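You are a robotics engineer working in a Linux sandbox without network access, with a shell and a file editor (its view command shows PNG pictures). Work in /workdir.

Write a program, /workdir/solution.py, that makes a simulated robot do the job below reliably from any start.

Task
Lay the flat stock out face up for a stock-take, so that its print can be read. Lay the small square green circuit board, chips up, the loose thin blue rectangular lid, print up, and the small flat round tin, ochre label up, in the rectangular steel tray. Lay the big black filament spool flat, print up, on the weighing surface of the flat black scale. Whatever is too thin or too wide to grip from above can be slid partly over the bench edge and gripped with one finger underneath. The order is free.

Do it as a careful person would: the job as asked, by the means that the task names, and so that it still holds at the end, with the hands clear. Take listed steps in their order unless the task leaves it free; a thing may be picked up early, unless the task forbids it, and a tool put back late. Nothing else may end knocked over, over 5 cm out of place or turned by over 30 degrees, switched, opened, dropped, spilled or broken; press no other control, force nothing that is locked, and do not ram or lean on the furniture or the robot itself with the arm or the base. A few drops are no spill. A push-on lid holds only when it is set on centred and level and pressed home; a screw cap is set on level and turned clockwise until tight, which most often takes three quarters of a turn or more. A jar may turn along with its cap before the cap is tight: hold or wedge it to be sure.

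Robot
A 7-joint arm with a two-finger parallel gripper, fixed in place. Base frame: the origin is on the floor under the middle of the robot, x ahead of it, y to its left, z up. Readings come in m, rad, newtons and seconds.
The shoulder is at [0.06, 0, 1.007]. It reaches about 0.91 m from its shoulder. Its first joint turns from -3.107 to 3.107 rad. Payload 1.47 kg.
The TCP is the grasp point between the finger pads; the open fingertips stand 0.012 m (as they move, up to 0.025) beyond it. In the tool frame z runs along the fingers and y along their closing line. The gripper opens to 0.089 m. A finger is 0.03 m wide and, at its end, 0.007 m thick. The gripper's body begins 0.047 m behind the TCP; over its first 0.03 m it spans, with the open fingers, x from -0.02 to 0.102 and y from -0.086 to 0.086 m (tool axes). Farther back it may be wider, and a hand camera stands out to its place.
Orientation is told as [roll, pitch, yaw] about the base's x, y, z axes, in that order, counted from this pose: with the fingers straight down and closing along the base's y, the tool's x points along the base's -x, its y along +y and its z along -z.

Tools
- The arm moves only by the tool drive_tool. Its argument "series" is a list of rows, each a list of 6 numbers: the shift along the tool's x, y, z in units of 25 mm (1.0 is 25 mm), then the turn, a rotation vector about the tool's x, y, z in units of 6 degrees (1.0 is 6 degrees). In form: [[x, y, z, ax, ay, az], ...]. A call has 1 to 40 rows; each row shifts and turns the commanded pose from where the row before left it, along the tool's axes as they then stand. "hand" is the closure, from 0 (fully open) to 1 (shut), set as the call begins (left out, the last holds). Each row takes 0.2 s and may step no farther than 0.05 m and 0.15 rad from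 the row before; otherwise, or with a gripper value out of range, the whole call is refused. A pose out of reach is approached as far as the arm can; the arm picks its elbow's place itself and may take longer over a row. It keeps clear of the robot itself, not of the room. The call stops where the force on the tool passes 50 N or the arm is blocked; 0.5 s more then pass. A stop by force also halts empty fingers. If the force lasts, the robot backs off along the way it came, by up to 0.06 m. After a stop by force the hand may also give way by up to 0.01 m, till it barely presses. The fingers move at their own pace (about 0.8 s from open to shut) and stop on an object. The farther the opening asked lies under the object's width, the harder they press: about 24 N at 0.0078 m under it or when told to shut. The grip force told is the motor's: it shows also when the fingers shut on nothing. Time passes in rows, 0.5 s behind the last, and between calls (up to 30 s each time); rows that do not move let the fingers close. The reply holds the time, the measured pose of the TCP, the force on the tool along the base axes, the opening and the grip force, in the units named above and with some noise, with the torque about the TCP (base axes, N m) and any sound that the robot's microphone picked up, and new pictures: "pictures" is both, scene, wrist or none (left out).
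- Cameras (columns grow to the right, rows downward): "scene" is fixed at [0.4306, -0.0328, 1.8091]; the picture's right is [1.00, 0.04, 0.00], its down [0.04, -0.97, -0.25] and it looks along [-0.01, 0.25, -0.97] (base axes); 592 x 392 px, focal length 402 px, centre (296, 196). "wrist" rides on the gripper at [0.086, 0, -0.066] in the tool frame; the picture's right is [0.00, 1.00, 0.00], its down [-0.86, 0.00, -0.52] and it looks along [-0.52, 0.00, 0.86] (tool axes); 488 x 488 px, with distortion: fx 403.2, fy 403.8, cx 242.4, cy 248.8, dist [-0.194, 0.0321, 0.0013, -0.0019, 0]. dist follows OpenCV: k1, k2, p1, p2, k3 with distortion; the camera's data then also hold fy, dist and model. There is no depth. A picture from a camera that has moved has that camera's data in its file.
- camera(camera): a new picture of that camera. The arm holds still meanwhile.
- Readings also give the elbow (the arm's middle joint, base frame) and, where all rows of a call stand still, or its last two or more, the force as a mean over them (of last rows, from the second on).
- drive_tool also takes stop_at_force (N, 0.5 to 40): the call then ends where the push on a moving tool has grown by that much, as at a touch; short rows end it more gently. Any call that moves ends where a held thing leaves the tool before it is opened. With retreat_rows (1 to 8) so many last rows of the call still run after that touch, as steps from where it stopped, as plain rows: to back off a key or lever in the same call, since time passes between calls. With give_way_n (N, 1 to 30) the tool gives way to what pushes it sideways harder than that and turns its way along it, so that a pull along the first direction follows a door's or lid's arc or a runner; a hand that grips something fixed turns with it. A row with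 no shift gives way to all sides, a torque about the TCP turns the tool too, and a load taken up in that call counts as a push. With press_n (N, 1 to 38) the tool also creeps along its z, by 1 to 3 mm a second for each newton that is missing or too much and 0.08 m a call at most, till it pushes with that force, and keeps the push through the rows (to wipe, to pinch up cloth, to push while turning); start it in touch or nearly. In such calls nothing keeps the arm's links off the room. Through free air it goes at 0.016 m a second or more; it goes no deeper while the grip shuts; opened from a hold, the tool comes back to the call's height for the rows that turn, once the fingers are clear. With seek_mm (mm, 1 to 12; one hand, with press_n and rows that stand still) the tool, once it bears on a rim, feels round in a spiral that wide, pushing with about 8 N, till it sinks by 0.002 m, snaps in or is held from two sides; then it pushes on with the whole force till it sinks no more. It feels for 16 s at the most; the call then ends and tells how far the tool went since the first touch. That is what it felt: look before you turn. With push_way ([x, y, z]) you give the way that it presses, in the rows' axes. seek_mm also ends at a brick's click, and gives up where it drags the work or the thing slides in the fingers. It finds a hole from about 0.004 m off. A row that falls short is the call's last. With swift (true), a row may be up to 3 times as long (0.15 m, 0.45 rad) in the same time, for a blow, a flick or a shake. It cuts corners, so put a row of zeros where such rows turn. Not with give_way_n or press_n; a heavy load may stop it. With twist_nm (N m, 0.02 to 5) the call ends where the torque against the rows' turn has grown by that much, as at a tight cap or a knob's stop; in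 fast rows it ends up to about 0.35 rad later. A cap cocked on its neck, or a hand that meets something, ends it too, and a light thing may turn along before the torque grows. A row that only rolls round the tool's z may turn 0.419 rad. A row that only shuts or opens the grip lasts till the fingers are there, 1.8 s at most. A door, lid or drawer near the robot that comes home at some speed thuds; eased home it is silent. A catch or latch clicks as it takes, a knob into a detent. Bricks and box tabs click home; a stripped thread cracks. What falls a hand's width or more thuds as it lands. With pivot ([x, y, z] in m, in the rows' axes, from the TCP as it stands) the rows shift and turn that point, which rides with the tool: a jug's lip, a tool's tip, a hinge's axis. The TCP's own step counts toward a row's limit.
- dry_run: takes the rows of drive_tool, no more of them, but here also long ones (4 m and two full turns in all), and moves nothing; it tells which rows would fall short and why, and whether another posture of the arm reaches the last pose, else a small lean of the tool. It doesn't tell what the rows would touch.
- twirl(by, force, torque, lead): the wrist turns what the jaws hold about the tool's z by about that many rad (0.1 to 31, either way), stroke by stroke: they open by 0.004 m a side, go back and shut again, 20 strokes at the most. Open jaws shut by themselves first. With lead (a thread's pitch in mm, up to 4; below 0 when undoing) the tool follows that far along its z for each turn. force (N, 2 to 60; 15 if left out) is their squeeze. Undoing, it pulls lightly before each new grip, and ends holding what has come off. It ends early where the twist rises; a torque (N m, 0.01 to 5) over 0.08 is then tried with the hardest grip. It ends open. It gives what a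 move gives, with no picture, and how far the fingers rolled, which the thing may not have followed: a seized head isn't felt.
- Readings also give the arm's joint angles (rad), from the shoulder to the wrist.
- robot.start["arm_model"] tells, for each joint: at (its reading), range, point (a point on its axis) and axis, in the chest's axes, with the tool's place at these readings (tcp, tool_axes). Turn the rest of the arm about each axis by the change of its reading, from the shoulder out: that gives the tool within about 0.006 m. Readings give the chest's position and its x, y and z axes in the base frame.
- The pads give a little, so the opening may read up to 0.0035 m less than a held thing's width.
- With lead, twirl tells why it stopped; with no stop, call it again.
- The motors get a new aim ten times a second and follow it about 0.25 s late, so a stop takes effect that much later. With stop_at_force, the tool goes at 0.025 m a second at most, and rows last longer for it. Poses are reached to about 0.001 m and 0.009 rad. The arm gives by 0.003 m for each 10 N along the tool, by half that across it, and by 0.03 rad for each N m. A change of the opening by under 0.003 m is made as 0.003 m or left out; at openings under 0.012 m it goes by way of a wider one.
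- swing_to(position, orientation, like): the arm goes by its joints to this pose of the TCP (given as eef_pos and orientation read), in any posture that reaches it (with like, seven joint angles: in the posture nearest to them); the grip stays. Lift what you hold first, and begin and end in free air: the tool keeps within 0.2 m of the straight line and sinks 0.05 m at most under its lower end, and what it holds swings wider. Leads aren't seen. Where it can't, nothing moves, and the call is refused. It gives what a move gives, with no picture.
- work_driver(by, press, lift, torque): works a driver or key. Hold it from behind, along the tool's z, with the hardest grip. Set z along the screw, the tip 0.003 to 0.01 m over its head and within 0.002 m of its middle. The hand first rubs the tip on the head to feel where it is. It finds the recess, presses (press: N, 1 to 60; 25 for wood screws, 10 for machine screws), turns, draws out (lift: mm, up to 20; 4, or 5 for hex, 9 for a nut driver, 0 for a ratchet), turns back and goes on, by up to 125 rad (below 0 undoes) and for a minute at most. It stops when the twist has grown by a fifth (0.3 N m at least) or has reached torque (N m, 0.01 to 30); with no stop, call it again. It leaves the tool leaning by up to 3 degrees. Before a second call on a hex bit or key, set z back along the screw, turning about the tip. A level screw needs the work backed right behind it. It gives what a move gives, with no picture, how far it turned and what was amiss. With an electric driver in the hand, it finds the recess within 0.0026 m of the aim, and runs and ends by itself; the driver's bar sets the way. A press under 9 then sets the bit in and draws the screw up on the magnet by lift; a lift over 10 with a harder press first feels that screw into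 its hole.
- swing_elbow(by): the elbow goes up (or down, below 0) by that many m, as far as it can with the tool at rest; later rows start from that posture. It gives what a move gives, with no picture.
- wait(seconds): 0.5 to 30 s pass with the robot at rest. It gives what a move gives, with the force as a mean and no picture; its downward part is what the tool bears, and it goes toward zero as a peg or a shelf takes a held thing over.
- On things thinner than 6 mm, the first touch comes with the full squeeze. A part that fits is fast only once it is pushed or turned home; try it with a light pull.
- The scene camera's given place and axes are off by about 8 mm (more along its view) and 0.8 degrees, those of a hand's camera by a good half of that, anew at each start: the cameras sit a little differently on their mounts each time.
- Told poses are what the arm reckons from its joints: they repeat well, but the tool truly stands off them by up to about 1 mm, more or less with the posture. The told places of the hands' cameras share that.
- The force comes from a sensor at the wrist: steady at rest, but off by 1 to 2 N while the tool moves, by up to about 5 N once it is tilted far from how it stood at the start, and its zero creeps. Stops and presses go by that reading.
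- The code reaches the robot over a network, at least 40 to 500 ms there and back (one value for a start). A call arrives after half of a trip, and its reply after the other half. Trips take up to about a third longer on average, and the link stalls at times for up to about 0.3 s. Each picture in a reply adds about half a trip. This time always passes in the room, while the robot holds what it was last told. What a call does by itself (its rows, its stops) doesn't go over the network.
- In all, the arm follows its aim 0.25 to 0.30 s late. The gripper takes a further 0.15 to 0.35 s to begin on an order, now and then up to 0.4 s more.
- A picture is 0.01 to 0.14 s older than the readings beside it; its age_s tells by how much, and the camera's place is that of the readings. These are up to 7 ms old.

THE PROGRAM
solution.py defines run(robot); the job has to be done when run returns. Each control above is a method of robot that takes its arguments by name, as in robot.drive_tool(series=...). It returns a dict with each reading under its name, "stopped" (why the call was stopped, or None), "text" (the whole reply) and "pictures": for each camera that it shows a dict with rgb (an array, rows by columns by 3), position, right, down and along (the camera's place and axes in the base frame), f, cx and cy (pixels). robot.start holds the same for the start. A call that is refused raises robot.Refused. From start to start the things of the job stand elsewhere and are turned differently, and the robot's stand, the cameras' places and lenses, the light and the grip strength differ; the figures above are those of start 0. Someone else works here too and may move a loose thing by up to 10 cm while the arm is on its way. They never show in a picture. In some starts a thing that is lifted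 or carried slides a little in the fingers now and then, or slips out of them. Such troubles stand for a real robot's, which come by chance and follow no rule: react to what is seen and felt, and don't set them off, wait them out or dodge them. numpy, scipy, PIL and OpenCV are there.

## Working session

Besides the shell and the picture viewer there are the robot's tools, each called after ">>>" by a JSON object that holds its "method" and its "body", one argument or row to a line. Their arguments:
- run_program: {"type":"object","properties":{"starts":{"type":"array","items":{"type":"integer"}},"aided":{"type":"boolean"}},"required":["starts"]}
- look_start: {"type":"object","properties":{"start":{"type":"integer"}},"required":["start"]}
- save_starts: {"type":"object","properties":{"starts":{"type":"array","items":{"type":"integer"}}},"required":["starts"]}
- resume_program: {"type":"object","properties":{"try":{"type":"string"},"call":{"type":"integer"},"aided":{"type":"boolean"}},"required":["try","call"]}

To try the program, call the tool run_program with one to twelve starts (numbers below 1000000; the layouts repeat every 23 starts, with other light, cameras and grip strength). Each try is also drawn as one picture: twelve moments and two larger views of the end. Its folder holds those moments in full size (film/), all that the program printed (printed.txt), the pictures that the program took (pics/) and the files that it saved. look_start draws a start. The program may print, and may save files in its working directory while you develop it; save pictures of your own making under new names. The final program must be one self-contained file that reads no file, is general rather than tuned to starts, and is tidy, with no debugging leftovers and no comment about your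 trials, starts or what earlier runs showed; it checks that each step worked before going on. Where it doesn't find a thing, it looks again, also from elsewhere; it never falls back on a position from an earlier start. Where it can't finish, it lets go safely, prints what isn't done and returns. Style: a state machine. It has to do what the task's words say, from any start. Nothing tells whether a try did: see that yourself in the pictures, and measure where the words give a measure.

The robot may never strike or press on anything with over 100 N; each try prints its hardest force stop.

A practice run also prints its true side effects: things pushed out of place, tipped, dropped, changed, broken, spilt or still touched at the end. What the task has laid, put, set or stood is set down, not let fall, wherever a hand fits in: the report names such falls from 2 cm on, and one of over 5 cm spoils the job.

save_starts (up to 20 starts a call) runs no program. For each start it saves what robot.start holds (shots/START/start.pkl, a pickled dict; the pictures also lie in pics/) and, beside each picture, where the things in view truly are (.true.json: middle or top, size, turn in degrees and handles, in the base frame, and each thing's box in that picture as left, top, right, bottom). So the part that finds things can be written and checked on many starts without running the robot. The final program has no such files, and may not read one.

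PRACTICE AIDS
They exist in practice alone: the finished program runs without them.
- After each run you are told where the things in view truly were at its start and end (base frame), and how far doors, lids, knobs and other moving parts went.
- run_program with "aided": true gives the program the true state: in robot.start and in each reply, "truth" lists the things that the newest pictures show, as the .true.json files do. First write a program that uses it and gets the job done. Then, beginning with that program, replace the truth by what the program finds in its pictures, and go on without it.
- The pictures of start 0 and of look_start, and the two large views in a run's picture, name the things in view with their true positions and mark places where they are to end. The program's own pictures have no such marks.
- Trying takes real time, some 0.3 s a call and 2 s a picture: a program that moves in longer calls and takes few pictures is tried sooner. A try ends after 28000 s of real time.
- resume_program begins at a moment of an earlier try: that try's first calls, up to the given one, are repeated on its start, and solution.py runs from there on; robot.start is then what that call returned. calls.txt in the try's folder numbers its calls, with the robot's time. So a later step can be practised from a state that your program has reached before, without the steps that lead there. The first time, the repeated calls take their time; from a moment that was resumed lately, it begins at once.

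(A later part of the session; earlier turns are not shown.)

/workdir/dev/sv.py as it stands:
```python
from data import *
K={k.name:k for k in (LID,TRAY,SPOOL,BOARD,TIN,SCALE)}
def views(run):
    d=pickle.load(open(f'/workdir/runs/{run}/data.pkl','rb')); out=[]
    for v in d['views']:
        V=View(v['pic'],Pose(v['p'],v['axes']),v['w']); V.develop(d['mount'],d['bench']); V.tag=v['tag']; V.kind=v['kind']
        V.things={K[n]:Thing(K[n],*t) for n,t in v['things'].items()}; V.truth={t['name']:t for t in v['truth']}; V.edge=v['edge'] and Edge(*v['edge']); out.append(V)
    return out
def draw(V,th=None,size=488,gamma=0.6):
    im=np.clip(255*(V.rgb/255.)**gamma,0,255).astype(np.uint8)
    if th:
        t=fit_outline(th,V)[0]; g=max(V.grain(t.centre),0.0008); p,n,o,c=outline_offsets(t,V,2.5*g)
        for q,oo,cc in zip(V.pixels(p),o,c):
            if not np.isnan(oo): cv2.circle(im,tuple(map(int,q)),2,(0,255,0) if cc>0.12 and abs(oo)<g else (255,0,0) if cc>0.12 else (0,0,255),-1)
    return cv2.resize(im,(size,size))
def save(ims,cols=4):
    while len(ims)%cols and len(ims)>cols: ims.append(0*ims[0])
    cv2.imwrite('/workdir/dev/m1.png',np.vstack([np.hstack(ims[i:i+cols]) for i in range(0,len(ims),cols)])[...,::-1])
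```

View /workdir/dev/m1.png

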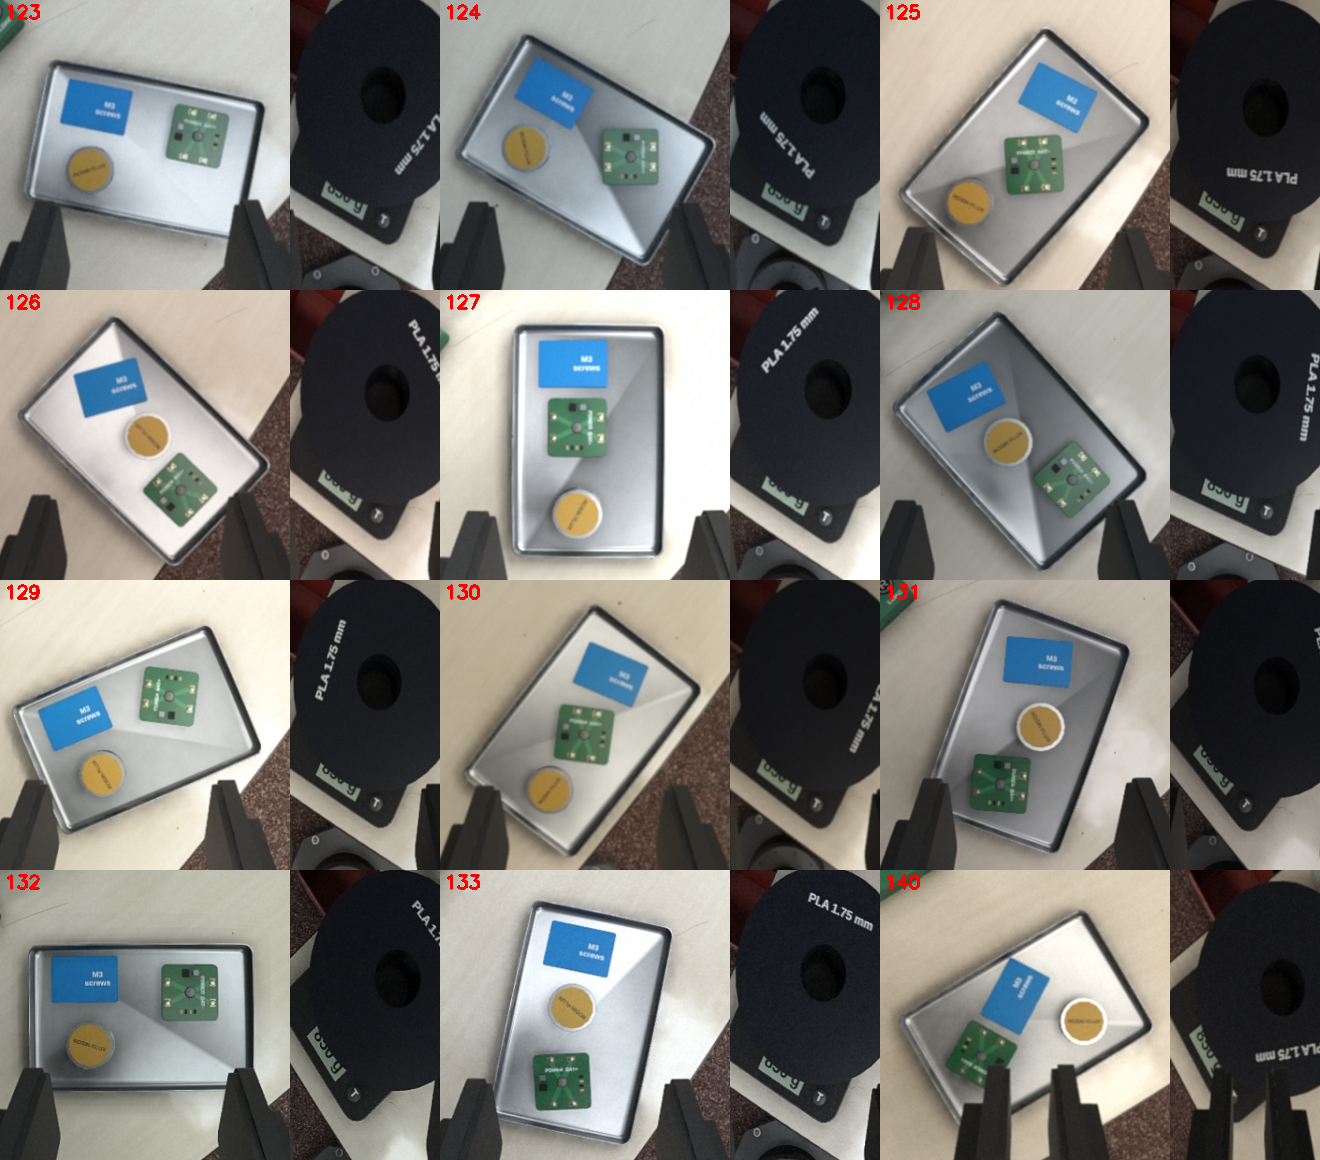

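View /workdir/runs/034_start140/film.png

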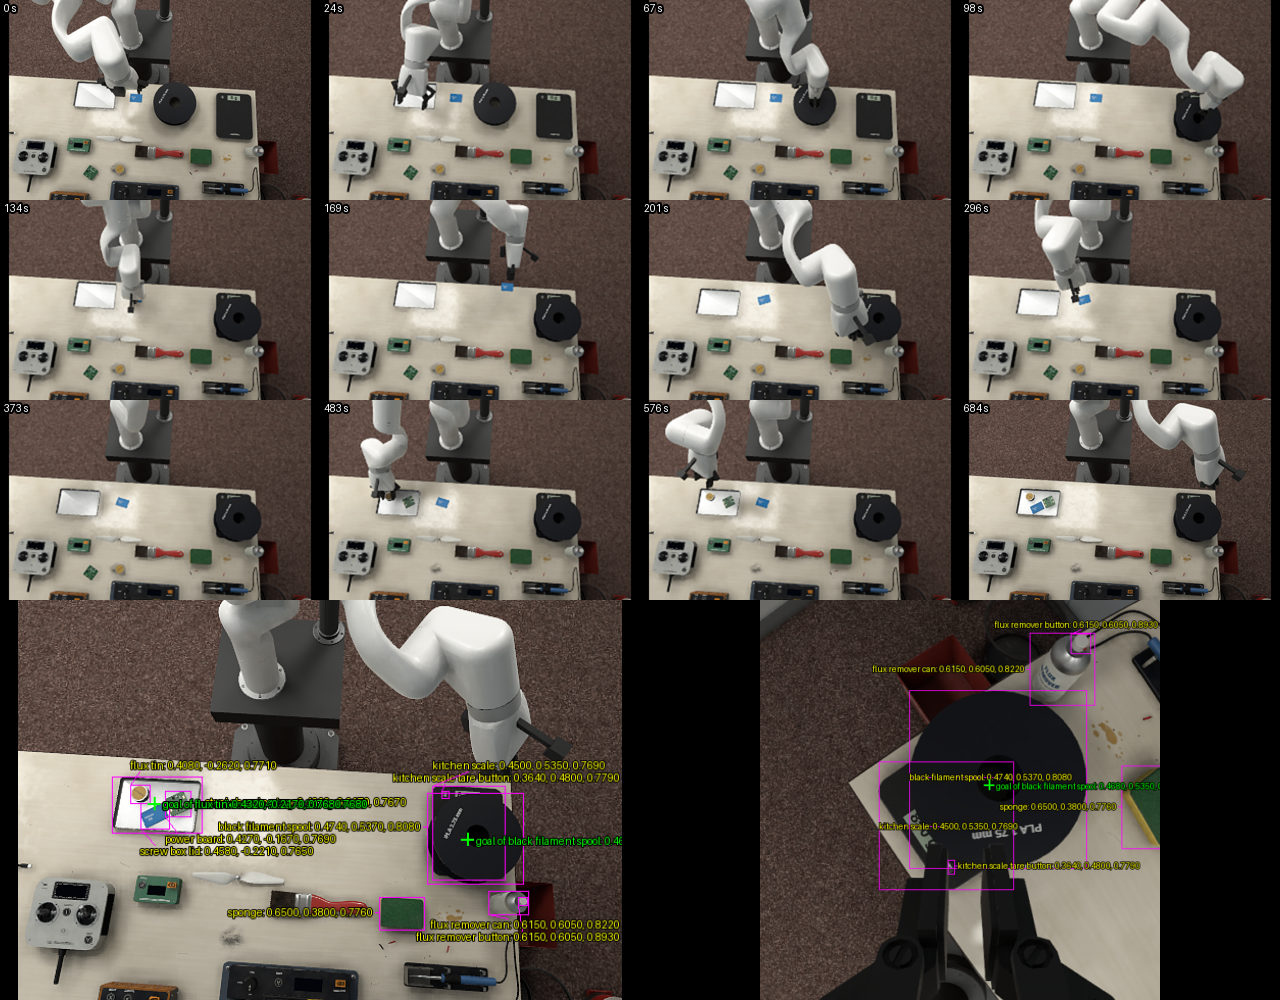

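```bash
cd /workdir && cat dev/src/60_job.py
```

```text
# ---------------------------------------------------------------- the job

GOES_TO = {SPOOL: SCALE, LID: TRAY, BOARD: TRAY, TIN: TRAY}     # in the order of work
FLAT_STOCK = (LID, BOARD, TIN)
SPOOL_FLOORS = (BENCH, (BENCH + PAN) / 2, PAN)                  # beside, half on or on the scale
SWEEPS = ((0.56, 0.55, 0.0), (0.68, 0.45, 0.3), (0.42, 0.5, -0.3))
TOUCH = {SPOOL: 7, LID: 2, BOARD: 3, TIN: 3}                    # newtons that tell it has been set down
ATTEMPTS = 9


class Job:
    """The state machine. Each state is a method that returns the next state; a Setback leads to recover."""

    def __init__(self, robot):
        self.arm = Arm(robot)
        self.eye = Eye(self.arm)
        self.planner = Planner(self.arm)
        self.sweeps = itertools.cycle(SWEEPS)
        self.things = {}        # by kind, as last seen
        self.edge = None
        self.done = set()       # the kinds that were seen in their places
        self.checked = set()    # the places that were looked at since the last move of a thing
        self.attempts = dict.fromkeys(GOES_TO, 0)
        self.kind = SPOOL       # being worked on
        self.plan = None
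        self.load = None        # the corners of what the hand holds, in the tool frame
        self.setback = None

    def run(self):
        state = self.survey
        while state:
            try:
                state = state()
            except (Setback, self.arm.robot.Refused) as setback:
                print(f"{self.kind.name}, {state.__name__}: {setback}")
                self.setback, state = setback, self.recover

    # ---- states: looking and choosing

    def survey(self):
        """Search the bench, from other places each time, for all that is not known to be in place."""
        views = self.eye.sweep(*next(self.sweeps))
        foot = at_height(self.arm.model.shoulder, BENCH)
        self.edge = find_edge(views, foot) or self.edge
        found = [find(kind, views, foot, 0.95, SPOOL_FLOORS if kind is SPOOL else (BENCH,))
                 for kind in (*GOES_TO, TRAY) if kind not in self.done]
        if SPOOL not in self.done:
            found.append(find_scale(views, foot, 0.95))
        self.things.update({thing.kind: thing for thing in found if thing})
        return self.choose

    def choose(self):
        """Go on with the first thing that waits; end when both places have been seen as they are left."""
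        checks = {SCALE: self.check_scale, TRAY: self.check_tray}
        waiting = [kind for kind in GOES_TO if kind not in self.done and self.attempts[kind] < ATTEMPTS]
        unchecked = [kind for kind in GOES_TO if kind in self.done and GOES_TO[kind] not in self.checked]
        if not waiting + unchecked:
            return self.finish
        self.kind = min(waiting, key=lambda kind: self.attempts[kind] // 3) if waiting else unchecked[0]
        if GOES_TO[self.kind] not in self.checked:
            return checks[GOES_TO[self.kind]]
        self.checked.clear()
        self.planner.tall = None if self.kind is SPOOL else self.things.get(SPOOL)
        return {SPOOL: self.take_spool, LID: self.take_lid}.get(self.kind, self.take_from_above)

    def check_scale(self):
        self.done.discard(SPOOL)
        scale = self.known(SCALE)
        view = self.eye.look(scale.centre - 0.03 * level(scale.yaw), 0.42)
        spool = find(SPOOL, [view], scale.centre, 0.2, SPOOL_FLOORS)
        if spool:
            self.things[SPOOL] = spool
            view.hide(spool.corners())
        scale = confirm(scale, view) or find_scale([view], scale.centre, 0.15)
        if not scale:
            raise Lost("the scale is not in sight")
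        self.things[SCALE] = scale
        if spool and np.linalg.norm((spool.centre - spool_place(scale))[:2]) < 0.012:
            self.done.add(SPOOL)
        self.checked.add(SCALE)
        return self.choose

    def check_tray(self):
        self.done -= set(FLAT_STOCK)
        tray, view = self.sight(TRAY, 0.33)
        found = [find(kind, [view], tray.centre, 0.13, (TRAY_FLOOR,)) for kind in FLAT_STOCK]
        for thing in filter(None, found):
            if tray.distance(thing.centre) < 0.02:
                self.things[thing.kind] = thing
                if room_at(thing.outline()[0], tray, self.laid()).min() > -0.002:
                    self.done.add(thing.kind)
        self.checked.add(TRAY)
        return self.choose

    # ---- states: taking

    def take_spool(self):
        spool, view = self.sight(SPOOL, 0.3)
        self.approach(self.planner.spool(spool, self.things[SCALE], self.clutter(view)), JAW_SPAN)
        return self.grip

    def take_from_above(self):
        thing, view = self.sight(self.kind, 0.27)
        plans = self.planner.from_above(thing, self.spots(), self.clutter(view))
        try:
            self.approach(plans, WIDTH[self.kind] + 0.013)
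        except NoWay:
            if np.linalg.norm(thing.centre - self.arm.model.shoulder) < 0.8:
                raise
            return self.slide_nearer
        return self.grip

    def slide_nearer(self):
        """Draw in, under a fingertip, what lies too far out for a grip."""
        thing, view = self.sight(self.kind, 0.3)
        self.approach(self.planner.slide_nearer(thing, self.clutter(view)), 0)
        press = self.plan.approach[-1]
        pressing, shift = self.press_on(press), self.plan.place.p - press.p
        self.arm.drive(self.arm.pose.shifted(shift), step=0.002, **pressing)
        self.arm.go(self.arm.pose.shifted(0.03 * UP), step=0.006)
        self.things[self.kind] = replace(thing, centre=thing.centre + shift)
        self.attempts[self.kind] += 1
        return self.choose

    def grip(self):
        """A last look from just above; then down round the thing, and shut."""
        grip = self.last_look()
        if self.arm.feel_to(grip, 5, step=0.005) > 0.005:
            raise Setback("the fingers met something on the way down")
        self.arm.set_opening(0)
        if abs(self.arm.opening - WIDTH[self.kind]) > 0.005:
            raise Setback("the fingers have not closed on its sides")
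        self.load = self.arm.pose.to_local(self.things[self.kind].corners())
        self.arm.go(self.arm.pose.raised_to(self.plan.carry[0].p[2]), step=0.01)
        return self.carry_spool if self.kind is SPOOL else self.carry

    def take_lid(self):
        """The lid has to go to the bench edge first; or off the tray's rim, if it has come to lie on that."""
        lid, view = self.sight(LID, 0.48)
        clutter, tray = self.clutter(view), self.things[TRAY]
        if tray.distance(lid.outline()[0]).min() < -0.001:
            self.approach(self.planner.brush_off_rim(lid, tray), 0.012)
            return self.brush
        self.edge = fit_edge(self.edge, view, lid.centre) or self.edge
        self.approach(self.planner.slide_to_edge(lid, self.edge, self.spots(), clutter), 0)
        return self.slide_lid

    def brush(self):
        """One stroke over the rim; the next look tells whether the lid lies flat."""
        if self.arm.feel_to(self.plan.approach[-1], 3, step=0.002):
            raise Setback("the fingertips met something beside it")
        self.arm.go(self.plan.place, step=0.015)
        self.arm.go(self.arm.pose.shifted(0.03 * UP), step=0.01)
        self.attempts[LID] += 1
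        return self.choose

    def slide_lid(self):
        """Draw the lid partly over the edge in stages, measuring it and the edge between them."""
        goal = self.things[LID].frame.carried(self.plan.approach[-1], self.plan.place)
        pressing = self.press_on(self.last_look())
        for _ in range(14):
            view = self.eye.view()
            lid = confirm(self.things[LID], view)
            if not lid:
                raise Setback("it does not follow the fingers")
            self.edge = fit_edge(self.edge, view, lid.centre) or self.edge
            goal = goal.shifted((LID_DEPTH - self.edge.depth(goal.p)) * self.edge.inward)
            distance = np.linalg.norm(goal.p - lid.centre)
            if distance < 0.002:
                break
            stage = lid.frame.toward(goal, 1 if distance < 0.018 else min(0.05, distance - 0.012) / distance)
            hand = self.arm.pose
            stopped = self.arm.drive(hand.carried(lid.frame, stage), step=0.005, turn=0.04, **pressing)
            moved = lid.frame.carried(hand, self.arm.pose)
            self.things[LID] = Thing(LID, at_height(moved.p, lid.centre[2]), bearing(moved.axes[:, 0]))
            if stopped:
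                raise Setback(stopped)
        self.arm.go(self.arm.pose.shifted(0.03 * UP), step=0.006)
        return self.pinch_lid

    def pinch_lid(self):
        """Measure the overhang, and take the lid by it with one finger underneath."""
        lid, view = self.sight(LID, 0.24)
        self.edge = fit_edge(self.edge, view, lid.centre) or self.edge
        self.approach(self.planner.pinch(lid, self.edge, self.spots()), 0.02)
        _, above, before, grip = self.plan.approach
        self.arm.go(above, step=0.015)
        if not find(LID, [self.eye.view()], lid.centre, 0.02):
            raise Setback("it has moved")
        self.arm.go(before, step=0.015)
        gap = self.arm.feel_to(grip, 4, step=0.004)
        if gap > 0.006:
            raise Setback("the fingers met something on the way in")
        if gap:
            self.arm.go(self.arm.pose.shifted(-0.002 * grip.axes[:, 2]))
        self.arm.set_opening(0)
        if not 0.0005 < self.arm.opening < 0.004:
            raise Setback("the fingers have not closed on it")
        self.load = self.arm.pose.to_local(lid.corners())
        return self.carry

    # ---- states: carrying and laying

    def carry(self):
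        """Low over the bench to just above the place."""
        self.arm.go(*self.plan.carry, step=0.015, turn=0.07)
        return self.lay

    def carry_spool(self):
        """Slowly and by feel; where the spool sags in the fingers or brushes something, it goes on higher."""
        lift = 0.0
        for pose in self.plan.carry[1:]:
            while self.arm.drive(pose.shifted(lift * UP), step=0.01, stop_at_force=3):
                lift += 0.017
                if lift > 0.04 or not self.has_hold():
                    raise Setback("it hangs too low, or has slipped out")
                self.arm.go(self.arm.pose.shifted(0.017 * UP), step=0.005)
        return self.lay

    def lay(self):
        """Feel down onto the place, with a look on the way that it is still there; then let go."""
        place = self.plan.place
        self.check_load()
        if not self.arm.feel_to(place.shifted(0.007 * UP), TOUCH[self.kind]):
            self.check_load()
            self.arm.feel_to(place.shifted(-0.005 * UP), TOUCH[self.kind], step=0.001)
        if self.arm.pose.p[2] - place.p[2] > (0.04 if self.kind is SPOOL else 0.008):
            raise Setback("it touches down too high")
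        self.let_go()
        self.attempts[self.kind] += 1
        return self.check_scale if self.kind is SPOOL else self.check_tray

    # ---- states: the ways out

    def recover(self):
        """Put back what is held and draw the hand clear."""
        self.attempts[self.kind] += 1
        self.checked.clear()
        steps = [self.put_back, self.let_go] if self.has_hold() else [self.draw_back]
        for step in steps + [self.arm.rise]:
            try:
                step()
            except (Setback, self.arm.robot.Refused) as setback:
                print(f"{self.kind.name}, recover: {setback}")
        self.load = None
        return self.survey if isinstance(self.setback, Lost) else self.choose

    def finish(self):
        self.arm.rise()
        for kind, place in GOES_TO.items():
            outcome = "done" if kind in self.done else "NOT DONE"
            print(f"{outcome}: the {kind.name} face up in its place, the {place.name}")

    # ---- steps that the states share

    def known(self, kind):
        if kind not in self.things:
            raise Lost(f"the {kind.name} has not been found")
        return self.things[kind]

    def laid(self):
        return [self.things[kind] for kind in FLAT_STOCK if kind in self.done]

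    def spots(self):
        waiting = [kind for kind in FLAT_STOCK if kind not in self.done and kind is not self.kind]
        return tray_spots(self.kind, self.things[TRAY], self.laid(), waiting, self.arm.model.shoulder)

    def clutter(self, view):
        if not self.edge:
            raise Lost("the bench edge is not in sight")
        return Clutter(view, self.things[self.kind], self.edge, self.things)

    def sight(self, kind, distance):
        """The thing as it shows from that distance, and the view."""
        centre = self.known(kind).centre
        view = self.eye.look(centre, distance)
        in_tray = kind in FLAT_STOCK and self.things[TRAY].distance(centre) < 0
        thing = find(kind, [view], centre, 0.14, SPOOL_FLOORS if kind is SPOOL else (TRAY_FLOOR if in_tray else BENCH,))
        if not thing:
            raise Lost(f"the {kind.name} is not where it was")
        self.things[kind] = thing
        return thing, view

    def approach(self, plans, opening):
        """Go to the start of the first plan that the arm can follow; after setbacks, other plans come first."""
        plans = iter(plans)
        passed_over = list(itertools.islice(plans, 2 * max(0, self.attempts[self.kind] - 1)))
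        self.arm.set_opening(opening)
        for self.plan in itertools.chain(itertools.islice(plans, 6), passed_over):
            if self.arm.travel(self.plan.approach[0], self.plan.joints) and self.arm.can_drive(*self.plan.poses[1:]):
                return
        raise NoWay("no way to take it and lay it was found")

    def last_look(self):
        """The plan's grip, corrected by a look from just above; the hand is then right over it."""
        thing = self.things[self.kind]
        seen = confirm(thing, self.eye.view())
        if not seen:
            raise Setback("it has moved")
        self.things[self.kind] = seen = seen if self.kind.period else replace(seen, yaw=thing.yaw)
        grip = self.plan.approach[-1].carried(thing.frame, seen.frame)
        self.arm.go(grip.raised_to(self.arm.pose.p[2]))
        return grip

    def press_on(self, press):
        """Bring the fingertips to bear on the thing; returns the options that keep them pressing."""
        if not 0 < self.arm.feel_to(press.shifted(-0.005 * UP), 3, step=0.002) < 0.025:
            raise Setback("the fingertips have not come to rest on it")
        pressing = {"press_n": 6, "push_way": (-UP @ press.axes).tolist()}
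        self.arm.hold_still(4, **pressing)
        return pressing

    def has_hold(self):
        return self.load is not None and self.arm.opening > (0.0005 if self.kind is LID else WIDTH[self.kind] - 0.01)

    def check_load(self):
        """The thing must still be in the hand, and its place where it was."""
        if not self.has_hold():
            raise Lost("it has slipped out")
        view = self.eye.view()
        view.hide(self.arm.pose.to_world(self.load))
        if has_moved(self.things[GOES_TO[self.kind]], view):
            raise Setback(f"the {GOES_TO[self.kind].name} has moved")

    def put_back(self):
        home = self.plan.home
        height = max(self.plan.carry[-1].p[2], self.arm.pose.p[2])
        if self.arm.drive(self.arm.pose.raised_to(height), home.raised_to(height), step=0.015, turn=0.07):
            home = self.arm.pose.raised_to(home.p[2])
        self.arm.feel_to(home.shifted(-0.005 * UP), TOUCH[self.kind], step=0.002)

    def let_go(self):
        """Open a little and go up; the lid slides down off the lower finger as that draws back."""
        if self.kind is LID:
            self.arm.set_opening(0.013)
            back = self.arm.pose.shifted(-0.016 * level(bearing(self.arm.pose.axes[:, 2])) - 0.003 * UP)
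            self.arm.go(back, step=0.003)
            self.arm.go(back.shifted(-0.04 * back.axes[:, 2]), step=0.01)
        else:
            self.arm.set_opening(WIDTH[self.kind] + 0.01)
            self.arm.go(self.arm.pose.shifted((0.025 + self.kind.height) * UP), step=0.01)
        self.load = None

    def draw_back(self):
        """Free the empty hand where it is low: open, and go back along the fingers."""
        if self.arm.pose.p[2] < BENCH + 0.1:
            level_hand = self.arm.pose.axes[2, 2] > -0.3
            if level_hand or self.kind is not LID:
                self.arm.set_opening(self.arm.opening + 0.012)
            away = -0.04 * self.arm.pose.axes[:, 2] if level_hand else 0.05 * UP
            self.arm.drive(self.arm.pose.shifted(away), step=0.01)


def run(robot):
    Job(robot).run()
```

```bash
cd /workdir && ls runs/034_start140/film runs/034_start140/pics | head -150 | tr '\n' ' '; echo; cat dev/t22.py | head -60; grep -h "row" runs/03[2-4]_*/printed.txt | sort | uniq -c
```

```text
runs/034_start140/film: 00_0s.png 01_24s.png 02_67s.png 03_98s.png 04_134s.png 05_169s.png 06_201s.png 07_296s.png 08_373s.png 09_483s.png 10_576s.png 11_684s.png  runs/034_start140/pics: 000_scene.json 000_scene.png 000_wrist.json 000_wrist.png 002_wrist.json 002_wrist.png 005_wrist.json 005_wrist.png 007_wrist.json 007_wrist.png 010_wrist.json 010_wrist.png 012_wrist.json 012_wrist.png 014_wrist.json 014_wrist.png 017_wrist.json 017_wrist.png 020_wrist.json 020_wrist.png 022_wrist.json 022_wrist.png 025_wrist.json 025_wrist.png 027_wrist.json 027_wrist.png 033_wrist.json 033_wrist.png 043_wrist.json 043_wrist.png 045_wrist.json 045_wrist.png 053_wrist.json 053_wrist.png 056_wrist.json 056_wrist.png 059_wrist.json 059_wrist.png 065_wrist.json 065_wrist.png 070_wrist.json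 070_wrist.png 072_wrist.json 072_wrist.png 075_wrist.json 075_wrist.png 077_wrist.json 077_wrist.png 079_wrist.json 079_wrist.png 082_wrist.json 082_wrist.png 084_wrist.json 084_wrist.png 090_wrist.json 090_wrist.png 098_wrist.json 098_wrist.png 108_wrist.json 108_wrist.png 110_wrist.json 110_wrist.png 112_wrist.json 112_wrist.png 115_wrist.json 115_wrist.png 117_wrist.json 117_wrist.png 120_wrist.json 120_wrist.png 122_wrist.json 122_wrist.png 124_wrist.json 124_wrist.png 127_wrist.json 127_wrist.png 129_wrist.json 129_wrist.png 131_wrist.json 131_wrist.png 133_wrist.json 133_wrist.png 135_wrist.json 135_wrist.png 138_wrist.json 138_wrist.png 140_wrist.json 140_wrist.png 146_wrist.json 146_wrist.png 150_wrist.json 150_wrist.png 152_wrist.json 152_wrist.png 154_wrist.json 154_wrist.png 157_wrist.json 157_wrist.png 159_wrist.json 159_wrist.png 161_wrist.json 161_wrist.png 163_wrist.json 163_wrist.png 165_wrist.json 165_wrist.png 167_wrist.json 167_wrist.png 173_wrist.json 173_wrist.png 180_wrist.json 180_wrist.png 189_wrist.json 189_wrist.png 192_wrist.json 192_wrist.png 194_wrist.json 194_wrist.png 196_wrist.json 196_wrist.png 198_wrist.json 198_wrist.png 200_wrist.json 200_wrist.png 203_wrist.json 203_wrist.png 206_wrist.json 206_wrist.png 212_wrist.json 212_wrist.png 219_wrist.json 219_wrist.png 221_wrist.json 221_wrist.png 227_wrist.json 
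from sv import *
import json
def clean_views(run):
    out={}
    for f in sorted(glob.glob(f'/workdir/runs/{run}/pics/*_wrist.json'))[1:]:
        j=json.load(open(f)); pic=dict(j); pic['rgb']=cv2.imread(f[:-4]+'png')[...,::-1]
        out[int(os.path.basename(f)[:3])]=pic
    return out
def hand_of(pic):
    right,down,along=(np.array(pic[k]) for k in('right','down','along'))
    cam=np.column_stack([right,down,along]); c,s=math.cos(CAMERA_TILT),math.sin(CAMERA_TILT)
    local=np.column_stack([[0,1,0],[-c,0,-s],[-s,0,c]]); axes=cam@local.T
    return Pose(np.array(pic['position'])-axes@CAMERA_AT,axes)
if __name__=='__main__':
    i=src.index('def fit_outline'); j=src.index('def find('); exec(src[i:j].replace('[0.1, 0.1, 0.1, 3]','[0.03, 0.03, 0.03, 0.7]'))
    P=clean_views('032_start111'); keys=sorted(P)
    first=[View(P[k],hand_of(P[k]),0.0887) for k in keys[:8]]; bench=bench_colour(first[:5])
    for v in first: v.develop(np.zeros(6),bench)
    mount=calibrate(first); ims=[]
    for a,ks in ((116,(122,126,128)),(135,(141,145,))):
        v=View(P[a],hand_of(P[a]),0); v.develop(mount,bench); lid=find(LID,[v],v.hand.p,0.3); h0=None
        for k in ks:
            v=View(P[k],hand_of(P[k]),0); v.develop(mount,bench)
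            if k==128: m=lid.frame.carried(h0,v.hand); lid=Thing(LID,at_height(m.p,lid.centre[2]),bearing(m.axes[:,0]))
            t,seen,m=fit_outline(lid,v); print(k,t.centre-lid.centre,seen,m); h0=v.hand; lid=t
            p,n,o,c=outline_offsets(t,v,0.002); ok=~np.isnan(o); print(np.round(1000*o[ok],1)); print(np.round(c[ok],1))
            ims.append(cv2.resize(draw(v,t,gamma=1)[260:460,120:370],(500,400)))
    save(ims,3)
      1 board, carry: stopped in row 15: the held thing left the tool; the commanded pose is now the measured one
      1 board, carry: stopped in row 26: the held thing left the tool; the commanded pose is now the measured one
      1 lid, carry: stopped in row 10: the held thing left the tool; the commanded pose is now the measured one
      2 lid, carry: stopped in row 15: the held thing left the tool; the commanded pose is now the measured one
      1 lid, carry: stopped in row 18: the held thing left the tool; the commanded pose is now the measured one
      1 lid, carry: stopped in row 19: the held thing left the tool; the commanded pose is now the measured one
      1 lid, carry: stopped in row 21: the held thing left the tool; the commanded pose is now the measured one
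      1 lid, carry: stopped in row 22: the held thing left the tool; the commanded pose is now the measured one
      2 lid, carry: stopped in row 38: the held thing left the tool; the commanded pose is now the measured one
      1 lid, carry: stopped in row 8: the held thing left the tool; the commanded pose is now the measured one
      1 spool, grip: stopped in row 5: the held thing left the tool; the commanded pose is now the measured one
      1 tin, carry: stopped in row 1: the held thing left the tool; the commanded pose is now the measured one
      3 tin, grip: stopped in row 4: the held thing left the tool; the commanded pose is now the measured one
```

```bash
cd /workdir && cat dev/src/50_plan.py
```

```text
# ---------------------------------------------------------------- planning the grips

TRAY_FLOOR = BENCH + 0.004
TRAY_WALL = 0.005           # from the tray's outline to its floor
PAN = BENCH + 0.018         # the scale's weighing surface
CARRY = BENCH + 0.04        # the underside of what is carried clears the other things on the bench
LID_CARRY = BENCH + 0.033   # the lower edge of the sloping lid
SPOOL_CARRY = PAN + 0.031   # leaves the spool room to sag in the fingers
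WIDTH = {BOARD: 0.05, TIN: 0.042, SPOOL: 0.079}     # between the fingers
ROOM = 0.009                # wanted round each thing in the tray
LID_DEPTH = 0.007           # the lid's middle stays so far inside the edge
LID_PITCH = 0.87            # the lid slopes so much as it is carried and laid down


def spool_place(scale):
    """The top of the spool on the weighing surface, which lies behind the display and the key."""
    return at_height(scale.centre + 0.021 * level(scale.yaw), PAN + SPOOL.height)


def spool_grip(top, heading):
    """One finger in the hub and one outside the rim."""
    axes = hand_axes(heading)
    return Pose(top + 0.06 * axes[:, 1] - 0.028 * UP, axes)


def top_grip(kind, centre, floor, heading, tilt):
    """The fingers' lowest corners just off the floor, with what they touch of the thing's sides round its middle."""
    axes = hand_axes(heading, tilt)
    behind = (min(0.01 / math.tan(tilt), 0.03) - 0.01 * math.tan(tilt)) / 3
    corner = at_height(centre, floor + 0.002) - behind * level(heading)
    return Pose(corner - axes @ [-0.015, 0, tip_length(WIDTH[kind])], axes)


def hand_crowding(pose, opening, clutter):
    """How much the low parts of the hand stand over other things."""
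    corners = [finger_corners(opening, side) for side in (-1, 1)]
    points = pose.to_world(np.vstack(corners + [Kinematics.HAND_BALLS[-1, :3] - [0.015, 0, -0.02]]))
    return float(np.sum(clutter.at(points) * ramp(points[:, 2], BENCH + 0.07, BENCH) ** 2))


def lid_heading(lid, toward):
    """The bearing across the lid that is nearest to that direction."""
    return bearing(toward) + wrap(lid.yaw + math.pi / 2 - bearing(toward), math.pi)


def press_pose(thing, heading, tilt):
    """The lower edge of the shut fingertips just beyond the thing's middle, where the lid stays over the bench."""
    axes = hand_axes(heading, tilt)
    return Pose(thing.centre + 0.004 * level(heading) - axes @ [-0.015, 0, tip_length(0)], axes)


@dataclass(frozen=True)
class Pinch:
    """The lid held by its faces, with the camera to one side of the level hand."""
    side: int
    offset: np.ndarray      # the middle of the lid's far edge, in the tool frame

    @staticmethod
    def of(lid, edge, side):
        """Square to the lid, by the part that stands out most, as deep as the bench lets the lower finger."""
        ahead = level(lid_heading(lid, edge.inward))
        across = np.cross(ahead, UP) * side
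        slant = across @ edge.inward
        aside = 0.018 * np.clip(slant / 0.33, -1, 1)
        back = (edge.depth(lid.centre - aside * across) + 0.016 * abs(slant) + 0.0035) / (ahead @ edge.inward)
        return Pinch(side, np.array([aside, 0, tip_length(0) + back + LID.half[1]]))

    @property
    def depth(self):
        """How far the fingers reach over the lid."""
        return tip_length(0) + 2 * LID.half[1] - self.offset[2]

    def pose(self, centre, far_height, heading, pitch):
        """The tool's pose with the lid's far edge at that height, where it would be with the lid flat at the centre."""
        x, z = np.cross(level(heading), UP) * self.side, level(heading) * math.cos(pitch) - UP * math.sin(pitch)
        axes = np.column_stack([x, np.cross(z, x), z])
        return Pose(at_height(centre, far_height) + LID.half[1] * level(heading) - axes @ self.offset, axes)

    def way(self, lid, edge):
        """The poses down to the lid and onto it, and those from there up and over the bench."""
        heading = lid_heading(lid, edge.inward)
        grip = self.pose(lid.centre, BENCH + 0.0015, heading, 0)
        before = grip.shifted(-0.035 * level(heading))
        return ([self.pose(lid.centre, BENCH + 0.1, heading, LID_PITCH), before.shifted(0.06 * UP), before, grip],
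                [grip.shifted(0.012 * UP),
                 self.pose(lid.centre + 0.01 * edge.inward, BENCH + 0.025, heading, 0.2),
                 self.pose(lid.centre + 0.03 * edge.inward, LID_CARRY, heading, 0.55),
                 self.pose(lid.centre + 0.05 * edge.inward, LID_CARRY, heading, LID_PITCH)])


def footprint(kind):
    """Points round a thing and the fingers that lay it, with x along the hand's heading."""
    if kind is LID:
        return np.array([[x, y, 0] for x in (-0.03, -0.01, 0.005, 0.021) for y in (-0.03, -0.01, 0.01, 0.03)])
    body = Thing(kind, np.zeros(3), 0.0).outline(16)[0] * WIDTH[kind] / (2 * kind.half[0])
    fingers = [[x, side * (WIDTH[kind] / 2 + 0.014), 0] for x in (-0.016, 0, 0.016) for side in (-1, 1)]
    return np.vstack([body, fingers, np.zeros(3)])


def room_at(points, tray, laid):
    """How far the points keep from the tray's walls and from what lies in it."""
    room = -tray.distance(points) - TRAY_WALL
    for thing in laid:
        room = np.minimum(room, thing.distance(points) - 0.003 * (thing.kind is TIN))
    return room


def tray_spots(kind, tray, laid, waiting, shoulder):
    """Places in the tray as (cost, centre, heading): with room round them, and leaving room for what waits."""
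    local = np.array([[x, y, 0] for x in np.arange(-12, 13) * 0.0055 for y in np.arange(-6, 7) * 0.005])
    centres, quarters = tray.frame.to_world(local), (local[:, 0] > 0) + 2 * (local[:, 1] > 0)
    outward = bearing(tray.centre - shoulder)
    headings = [heading for heading in tray.yaw + np.arange(24) * math.pi / 12 if abs(wrap(heading - outward)) < 1.8]
    turns = np.array([rotation(UP * heading) for heading in headings])
    wrists = at_height(centres, TRAY_FLOOR + 0.19) - 0.2 * turns[:, None, :, 0]
    in_reach = np.linalg.norm(wrists - shoulder, axis=-1) < 0.68

    def merits(kind, laid):
        points = centres[:, None] + np.einsum("hij,pj->hpi", turns, footprint(kind))[:, None]
        room = np.minimum(room_at(points, tray, laid).min(-1), ROOM)
        return np.where(in_reach, room + 0.01 * np.linalg.norm(local, axis=1), -1)

    def placed(kind, heading, centre):
        return Thing(kind, centres[centre], headings[heading] + math.pi / 2)

    spots, own = [], merits(kind, laid)
    for heading, quarter in itertools.product(range(len(headings)), range(4)):
        centre = int(np.argmax(np.where(quarters == quarter, own[heading], -1)))
        if quarters[centre] == quarter and own[heading, centre] > -0.001:
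            lying, lacks = laid + [placed(kind, heading, centre)], [ROOM - own[heading, centre]]
            for later in waiting:
                merit = merits(later, lying)
                lying.append(placed(later, *np.unravel_index(np.argmax(merit), merit.shape)))
                lacks.append(ROOM - merit.max())
            cost = 500 * sum(lacks) + 0.4 * wrap(headings[heading] - outward) ** 2
            spots.append((cost, centres[centre], headings[heading]))
    return sorted(spots, key=lambda spot: spot[0])


@dataclass(frozen=True)
class Plan:
    """A way to take a thing and to put it down."""
    joints: np.ndarray      # the posture at the first pose of the approach
    approach: list          # poses up to the grip
    carry: list             # from there to just over the place
    place: Pose
    home: Pose              # where it can be put back

    @property
    def poses(self):
        return self.approach + self.carry + [self.place]


class Planner:
    """Offers plans, the best first, that the arm can follow."""

    def __init__(self, arm):
        self.arm, self.model = arm, arm.model
        self.tall = None        # the spool, while other things are moved

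    def _free(self, poses, joints, edge=None):
        """The last posture on the way through the poses; None unless it keeps off the stand, the edge and the spool."""
        path = self.model.follow(poses, joints)
        if path is None:
            return None
        balls = np.vstack([self.model.balls(joints) for joints in path])
        if edge and np.any((edge.depth(balls[:, :3]) + balls[:, 3] > -0.025) & (balls[:, 2] - balls[:, 3] < BENCH)):
            return None
        balls = np.vstack([balls] + [[*self.model.forward(joints)[0].p, 0.05] for joints in path])
        if self.tall and np.any(np.hypot(np.maximum(self.tall.distance(balls[:, :3]), 0),
                                         np.maximum(balls[:, 2] - self.tall.centre[2], 0)) < balls[:, 3] + 0.008):
            return None
        return path[-1]

    def _plans(self, approach, lift, destinations, home, edge=None):
        for joints in self.arm.postures(approach[0]):
            lifted = self._free(approach + lift, joints, edge)
            if lifted is not None:
                for carry, place in destinations:
                    way = carry + [place, place.shifted(0.06 * UP)]
                    if self.model.may_reach(place) and self._free(way, lifted) is not None:
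                        yield Plan(joints, approach, lift + carry, place, home)
                        break

    def spool(self, spool, scale, clutter):
        """Best with the hand on the scale's front side; the way keeps behind its keys and comes in from the side."""
        def cost(heading):
            grip = spool_grip(spool.centre, heading)
            return hand_crowding(grip, JAW_SPAN, clutter) + 2 * grip.axes[:, 1] @ back

        goal, back = spool_place(scale), level(scale.yaw)
        aside = spool.centre - goal - back * ((spool.centre - goal) @ back)
        for heading in sorted(np.arange(24) * math.pi / 12, key=cost):
            grip, place = spool_grip(spool.centre, heading), spool_grip(goal, heading)
            height = place.p[2] + SPOOL_CARRY - PAN
            carry = [place.shifted(aside + 0.01 * back).raised_to(height), place.raised_to(height)]
            yield from self._plans([grip.shifted(0.06 * UP), grip], [grip.raised_to(height)], [(carry, place)], grip)

    def from_above(self, thing, spots, clutter):
        kind, floor = thing.kind, thing.centre[2] - thing.kind.height
        outward = bearing(thing.centre - self.model.shoulder)
        headings = thing.yaw + np.arange(0, 2 * math.pi - 0.01, kind.period or math.pi / 8)
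        grips = []
        for heading, tilt in itertools.product(headings, (0.3, 0.55, 0.7, 0.85, 1.0)):
            grip = top_grip(kind, thing.centre, floor, heading, tilt)
            cost = hand_crowding(grip, WIDTH[kind] + 0.012, clutter) + 0.4 * wrap(heading - outward) ** 2
            if self.model.may_reach(grip):
                grips.append((cost + 2 * abs(tilt - 0.55), grip, tilt))
        for slack in (1, 4, math.inf):
            for _, grip, tilt in sorted(grips, key=lambda entry: entry[0])[:20]:
                places = [top_grip(kind, centre, TRAY_FLOOR, heading, tilt)
                          for cost, centre, heading in spots if cost <= spots[0][0] + slack]
                destinations = [([place.shifted((CARRY - TRAY_FLOOR) * UP)], place) for place in places]
                yield from self._plans([grip.shifted(0.04 * UP), grip], [grip.shifted((CARRY - floor) * UP)],
                                       destinations, grip)

    def pinch(self, lid, edge, spots):
        for slack, side in itertools.product((1, 4, math.inf), (1, -1)):
            pinch = Pinch.of(lid, edge, side)
            approach, lift = pinch.way(lid, edge)
            places = [pinch.pose(centre + 0.003 * level(heading), TRAY_FLOOR, heading, LID_PITCH)
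                      for cost, centre, heading in spots if cost <= spots[0][0] + slack]
            destinations = [([place.shifted((LID_CARRY - TRAY_FLOOR) * UP)], place) for place in places]
            if pinch.depth > 0.006:
                yield from self._plans(approach, lift, destinations, lift[-1].shifted((BENCH - LID_CARRY) * UP), edge)

    def _slides(self, thing, goal, headings, tilts):
        goal = replace(goal, yaw=thing.yaw + wrap(goal.yaw - thing.yaw, math.pi))
        for tilt, heading in itertools.product(tilts, headings):
            press = press_pose(thing, heading, tilt)
            above, end = press.shifted(0.04 * UP), press.carried(thing.frame, goal.frame)
            for joints in self.arm.postures(above):
                if self._free([press, end, end.shifted(0.05 * UP)], joints) is not None:
                    yield Plan(joints, [above, press], [], end, press)

    def slide_to_edge(self, lid, edge, spots, clutter):
        """To a place on the edge, and a slant to it, at which the level hand can come at the lid."""
        goals, heading = [], lid_heading(lid, edge.inward)
        for along, slant in itertools.product(np.arange(-14, 15) * 0.025, (0, 0.35, -0.35, 0.65, -0.65, 0.9, -0.9)):
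            centre = lid.centre + along * edge.along + (LID_DEPTH - edge.depth(lid.centre)) * edge.inward
            goal = Thing(LID, centre, bearing(edge.along) + slant)
            turn = abs(wrap(goal.yaw - lid.yaw, math.pi))
            goals.append((clutter.between(lid, goal) + 5 * abs(along) + abs(slant) + 0.5 * turn, goal))
        for _, goal in sorted(goals, key=lambda entry: entry[0]):
            nearby = (replace(goal, centre=goal.centre + aside * edge.along) for aside in (-0.01, 0.01))
            if all(next(self.pinch(place, edge, spots), None) for place in nearby):
                yield from self._slides(lid, goal, [heading], [0.2, 0.08])

    def slide_nearer(self, thing, clutter):
        """Toward the robot, over free bench."""
        outward = bearing(thing.centre - self.model.shoulder)
        goals = [(replace(thing, centre=thing.centre - 0.06 * level(outward + aside)), abs(aside))
                 for aside in np.linspace(-0.9, 0.9, 7)]
        for goal, _ in sorted(goals, key=lambda entry: clutter.between(thing, entry[0]) + entry[1]):
            yield from self._slides(thing, goal, [outward], [0.8, 1.0, 1.15])

    def brush_off_rim(self, lid, tray):
        """The fingertips pass just over the tray's rim and push the lid's raised end off it."""
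        (rim, normals), outline = tray.outline(), lid.outline()[0]
        nearest = np.argmin(np.linalg.norm(rim - lid.centre, axis=1))
        way = normals[nearest] * math.copysign(1, tray.distance(lid.centre))
        overhang = (rim[nearest] - outline) @ way
        end = at_height(outline[overhang > overhang.max() - 0.003].mean(0), tray.centre[2] + 0.001)
        outward = bearing(lid.centre - self.model.shoulder)
        return self._slides(replace(lid, centre=end - 0.018 * way),
                            replace(lid, centre=end + (overhang.max() + 0.016) * way),
                            [outward + wrap(bearing(way) - outward, math.pi), outward], [0.8])
```

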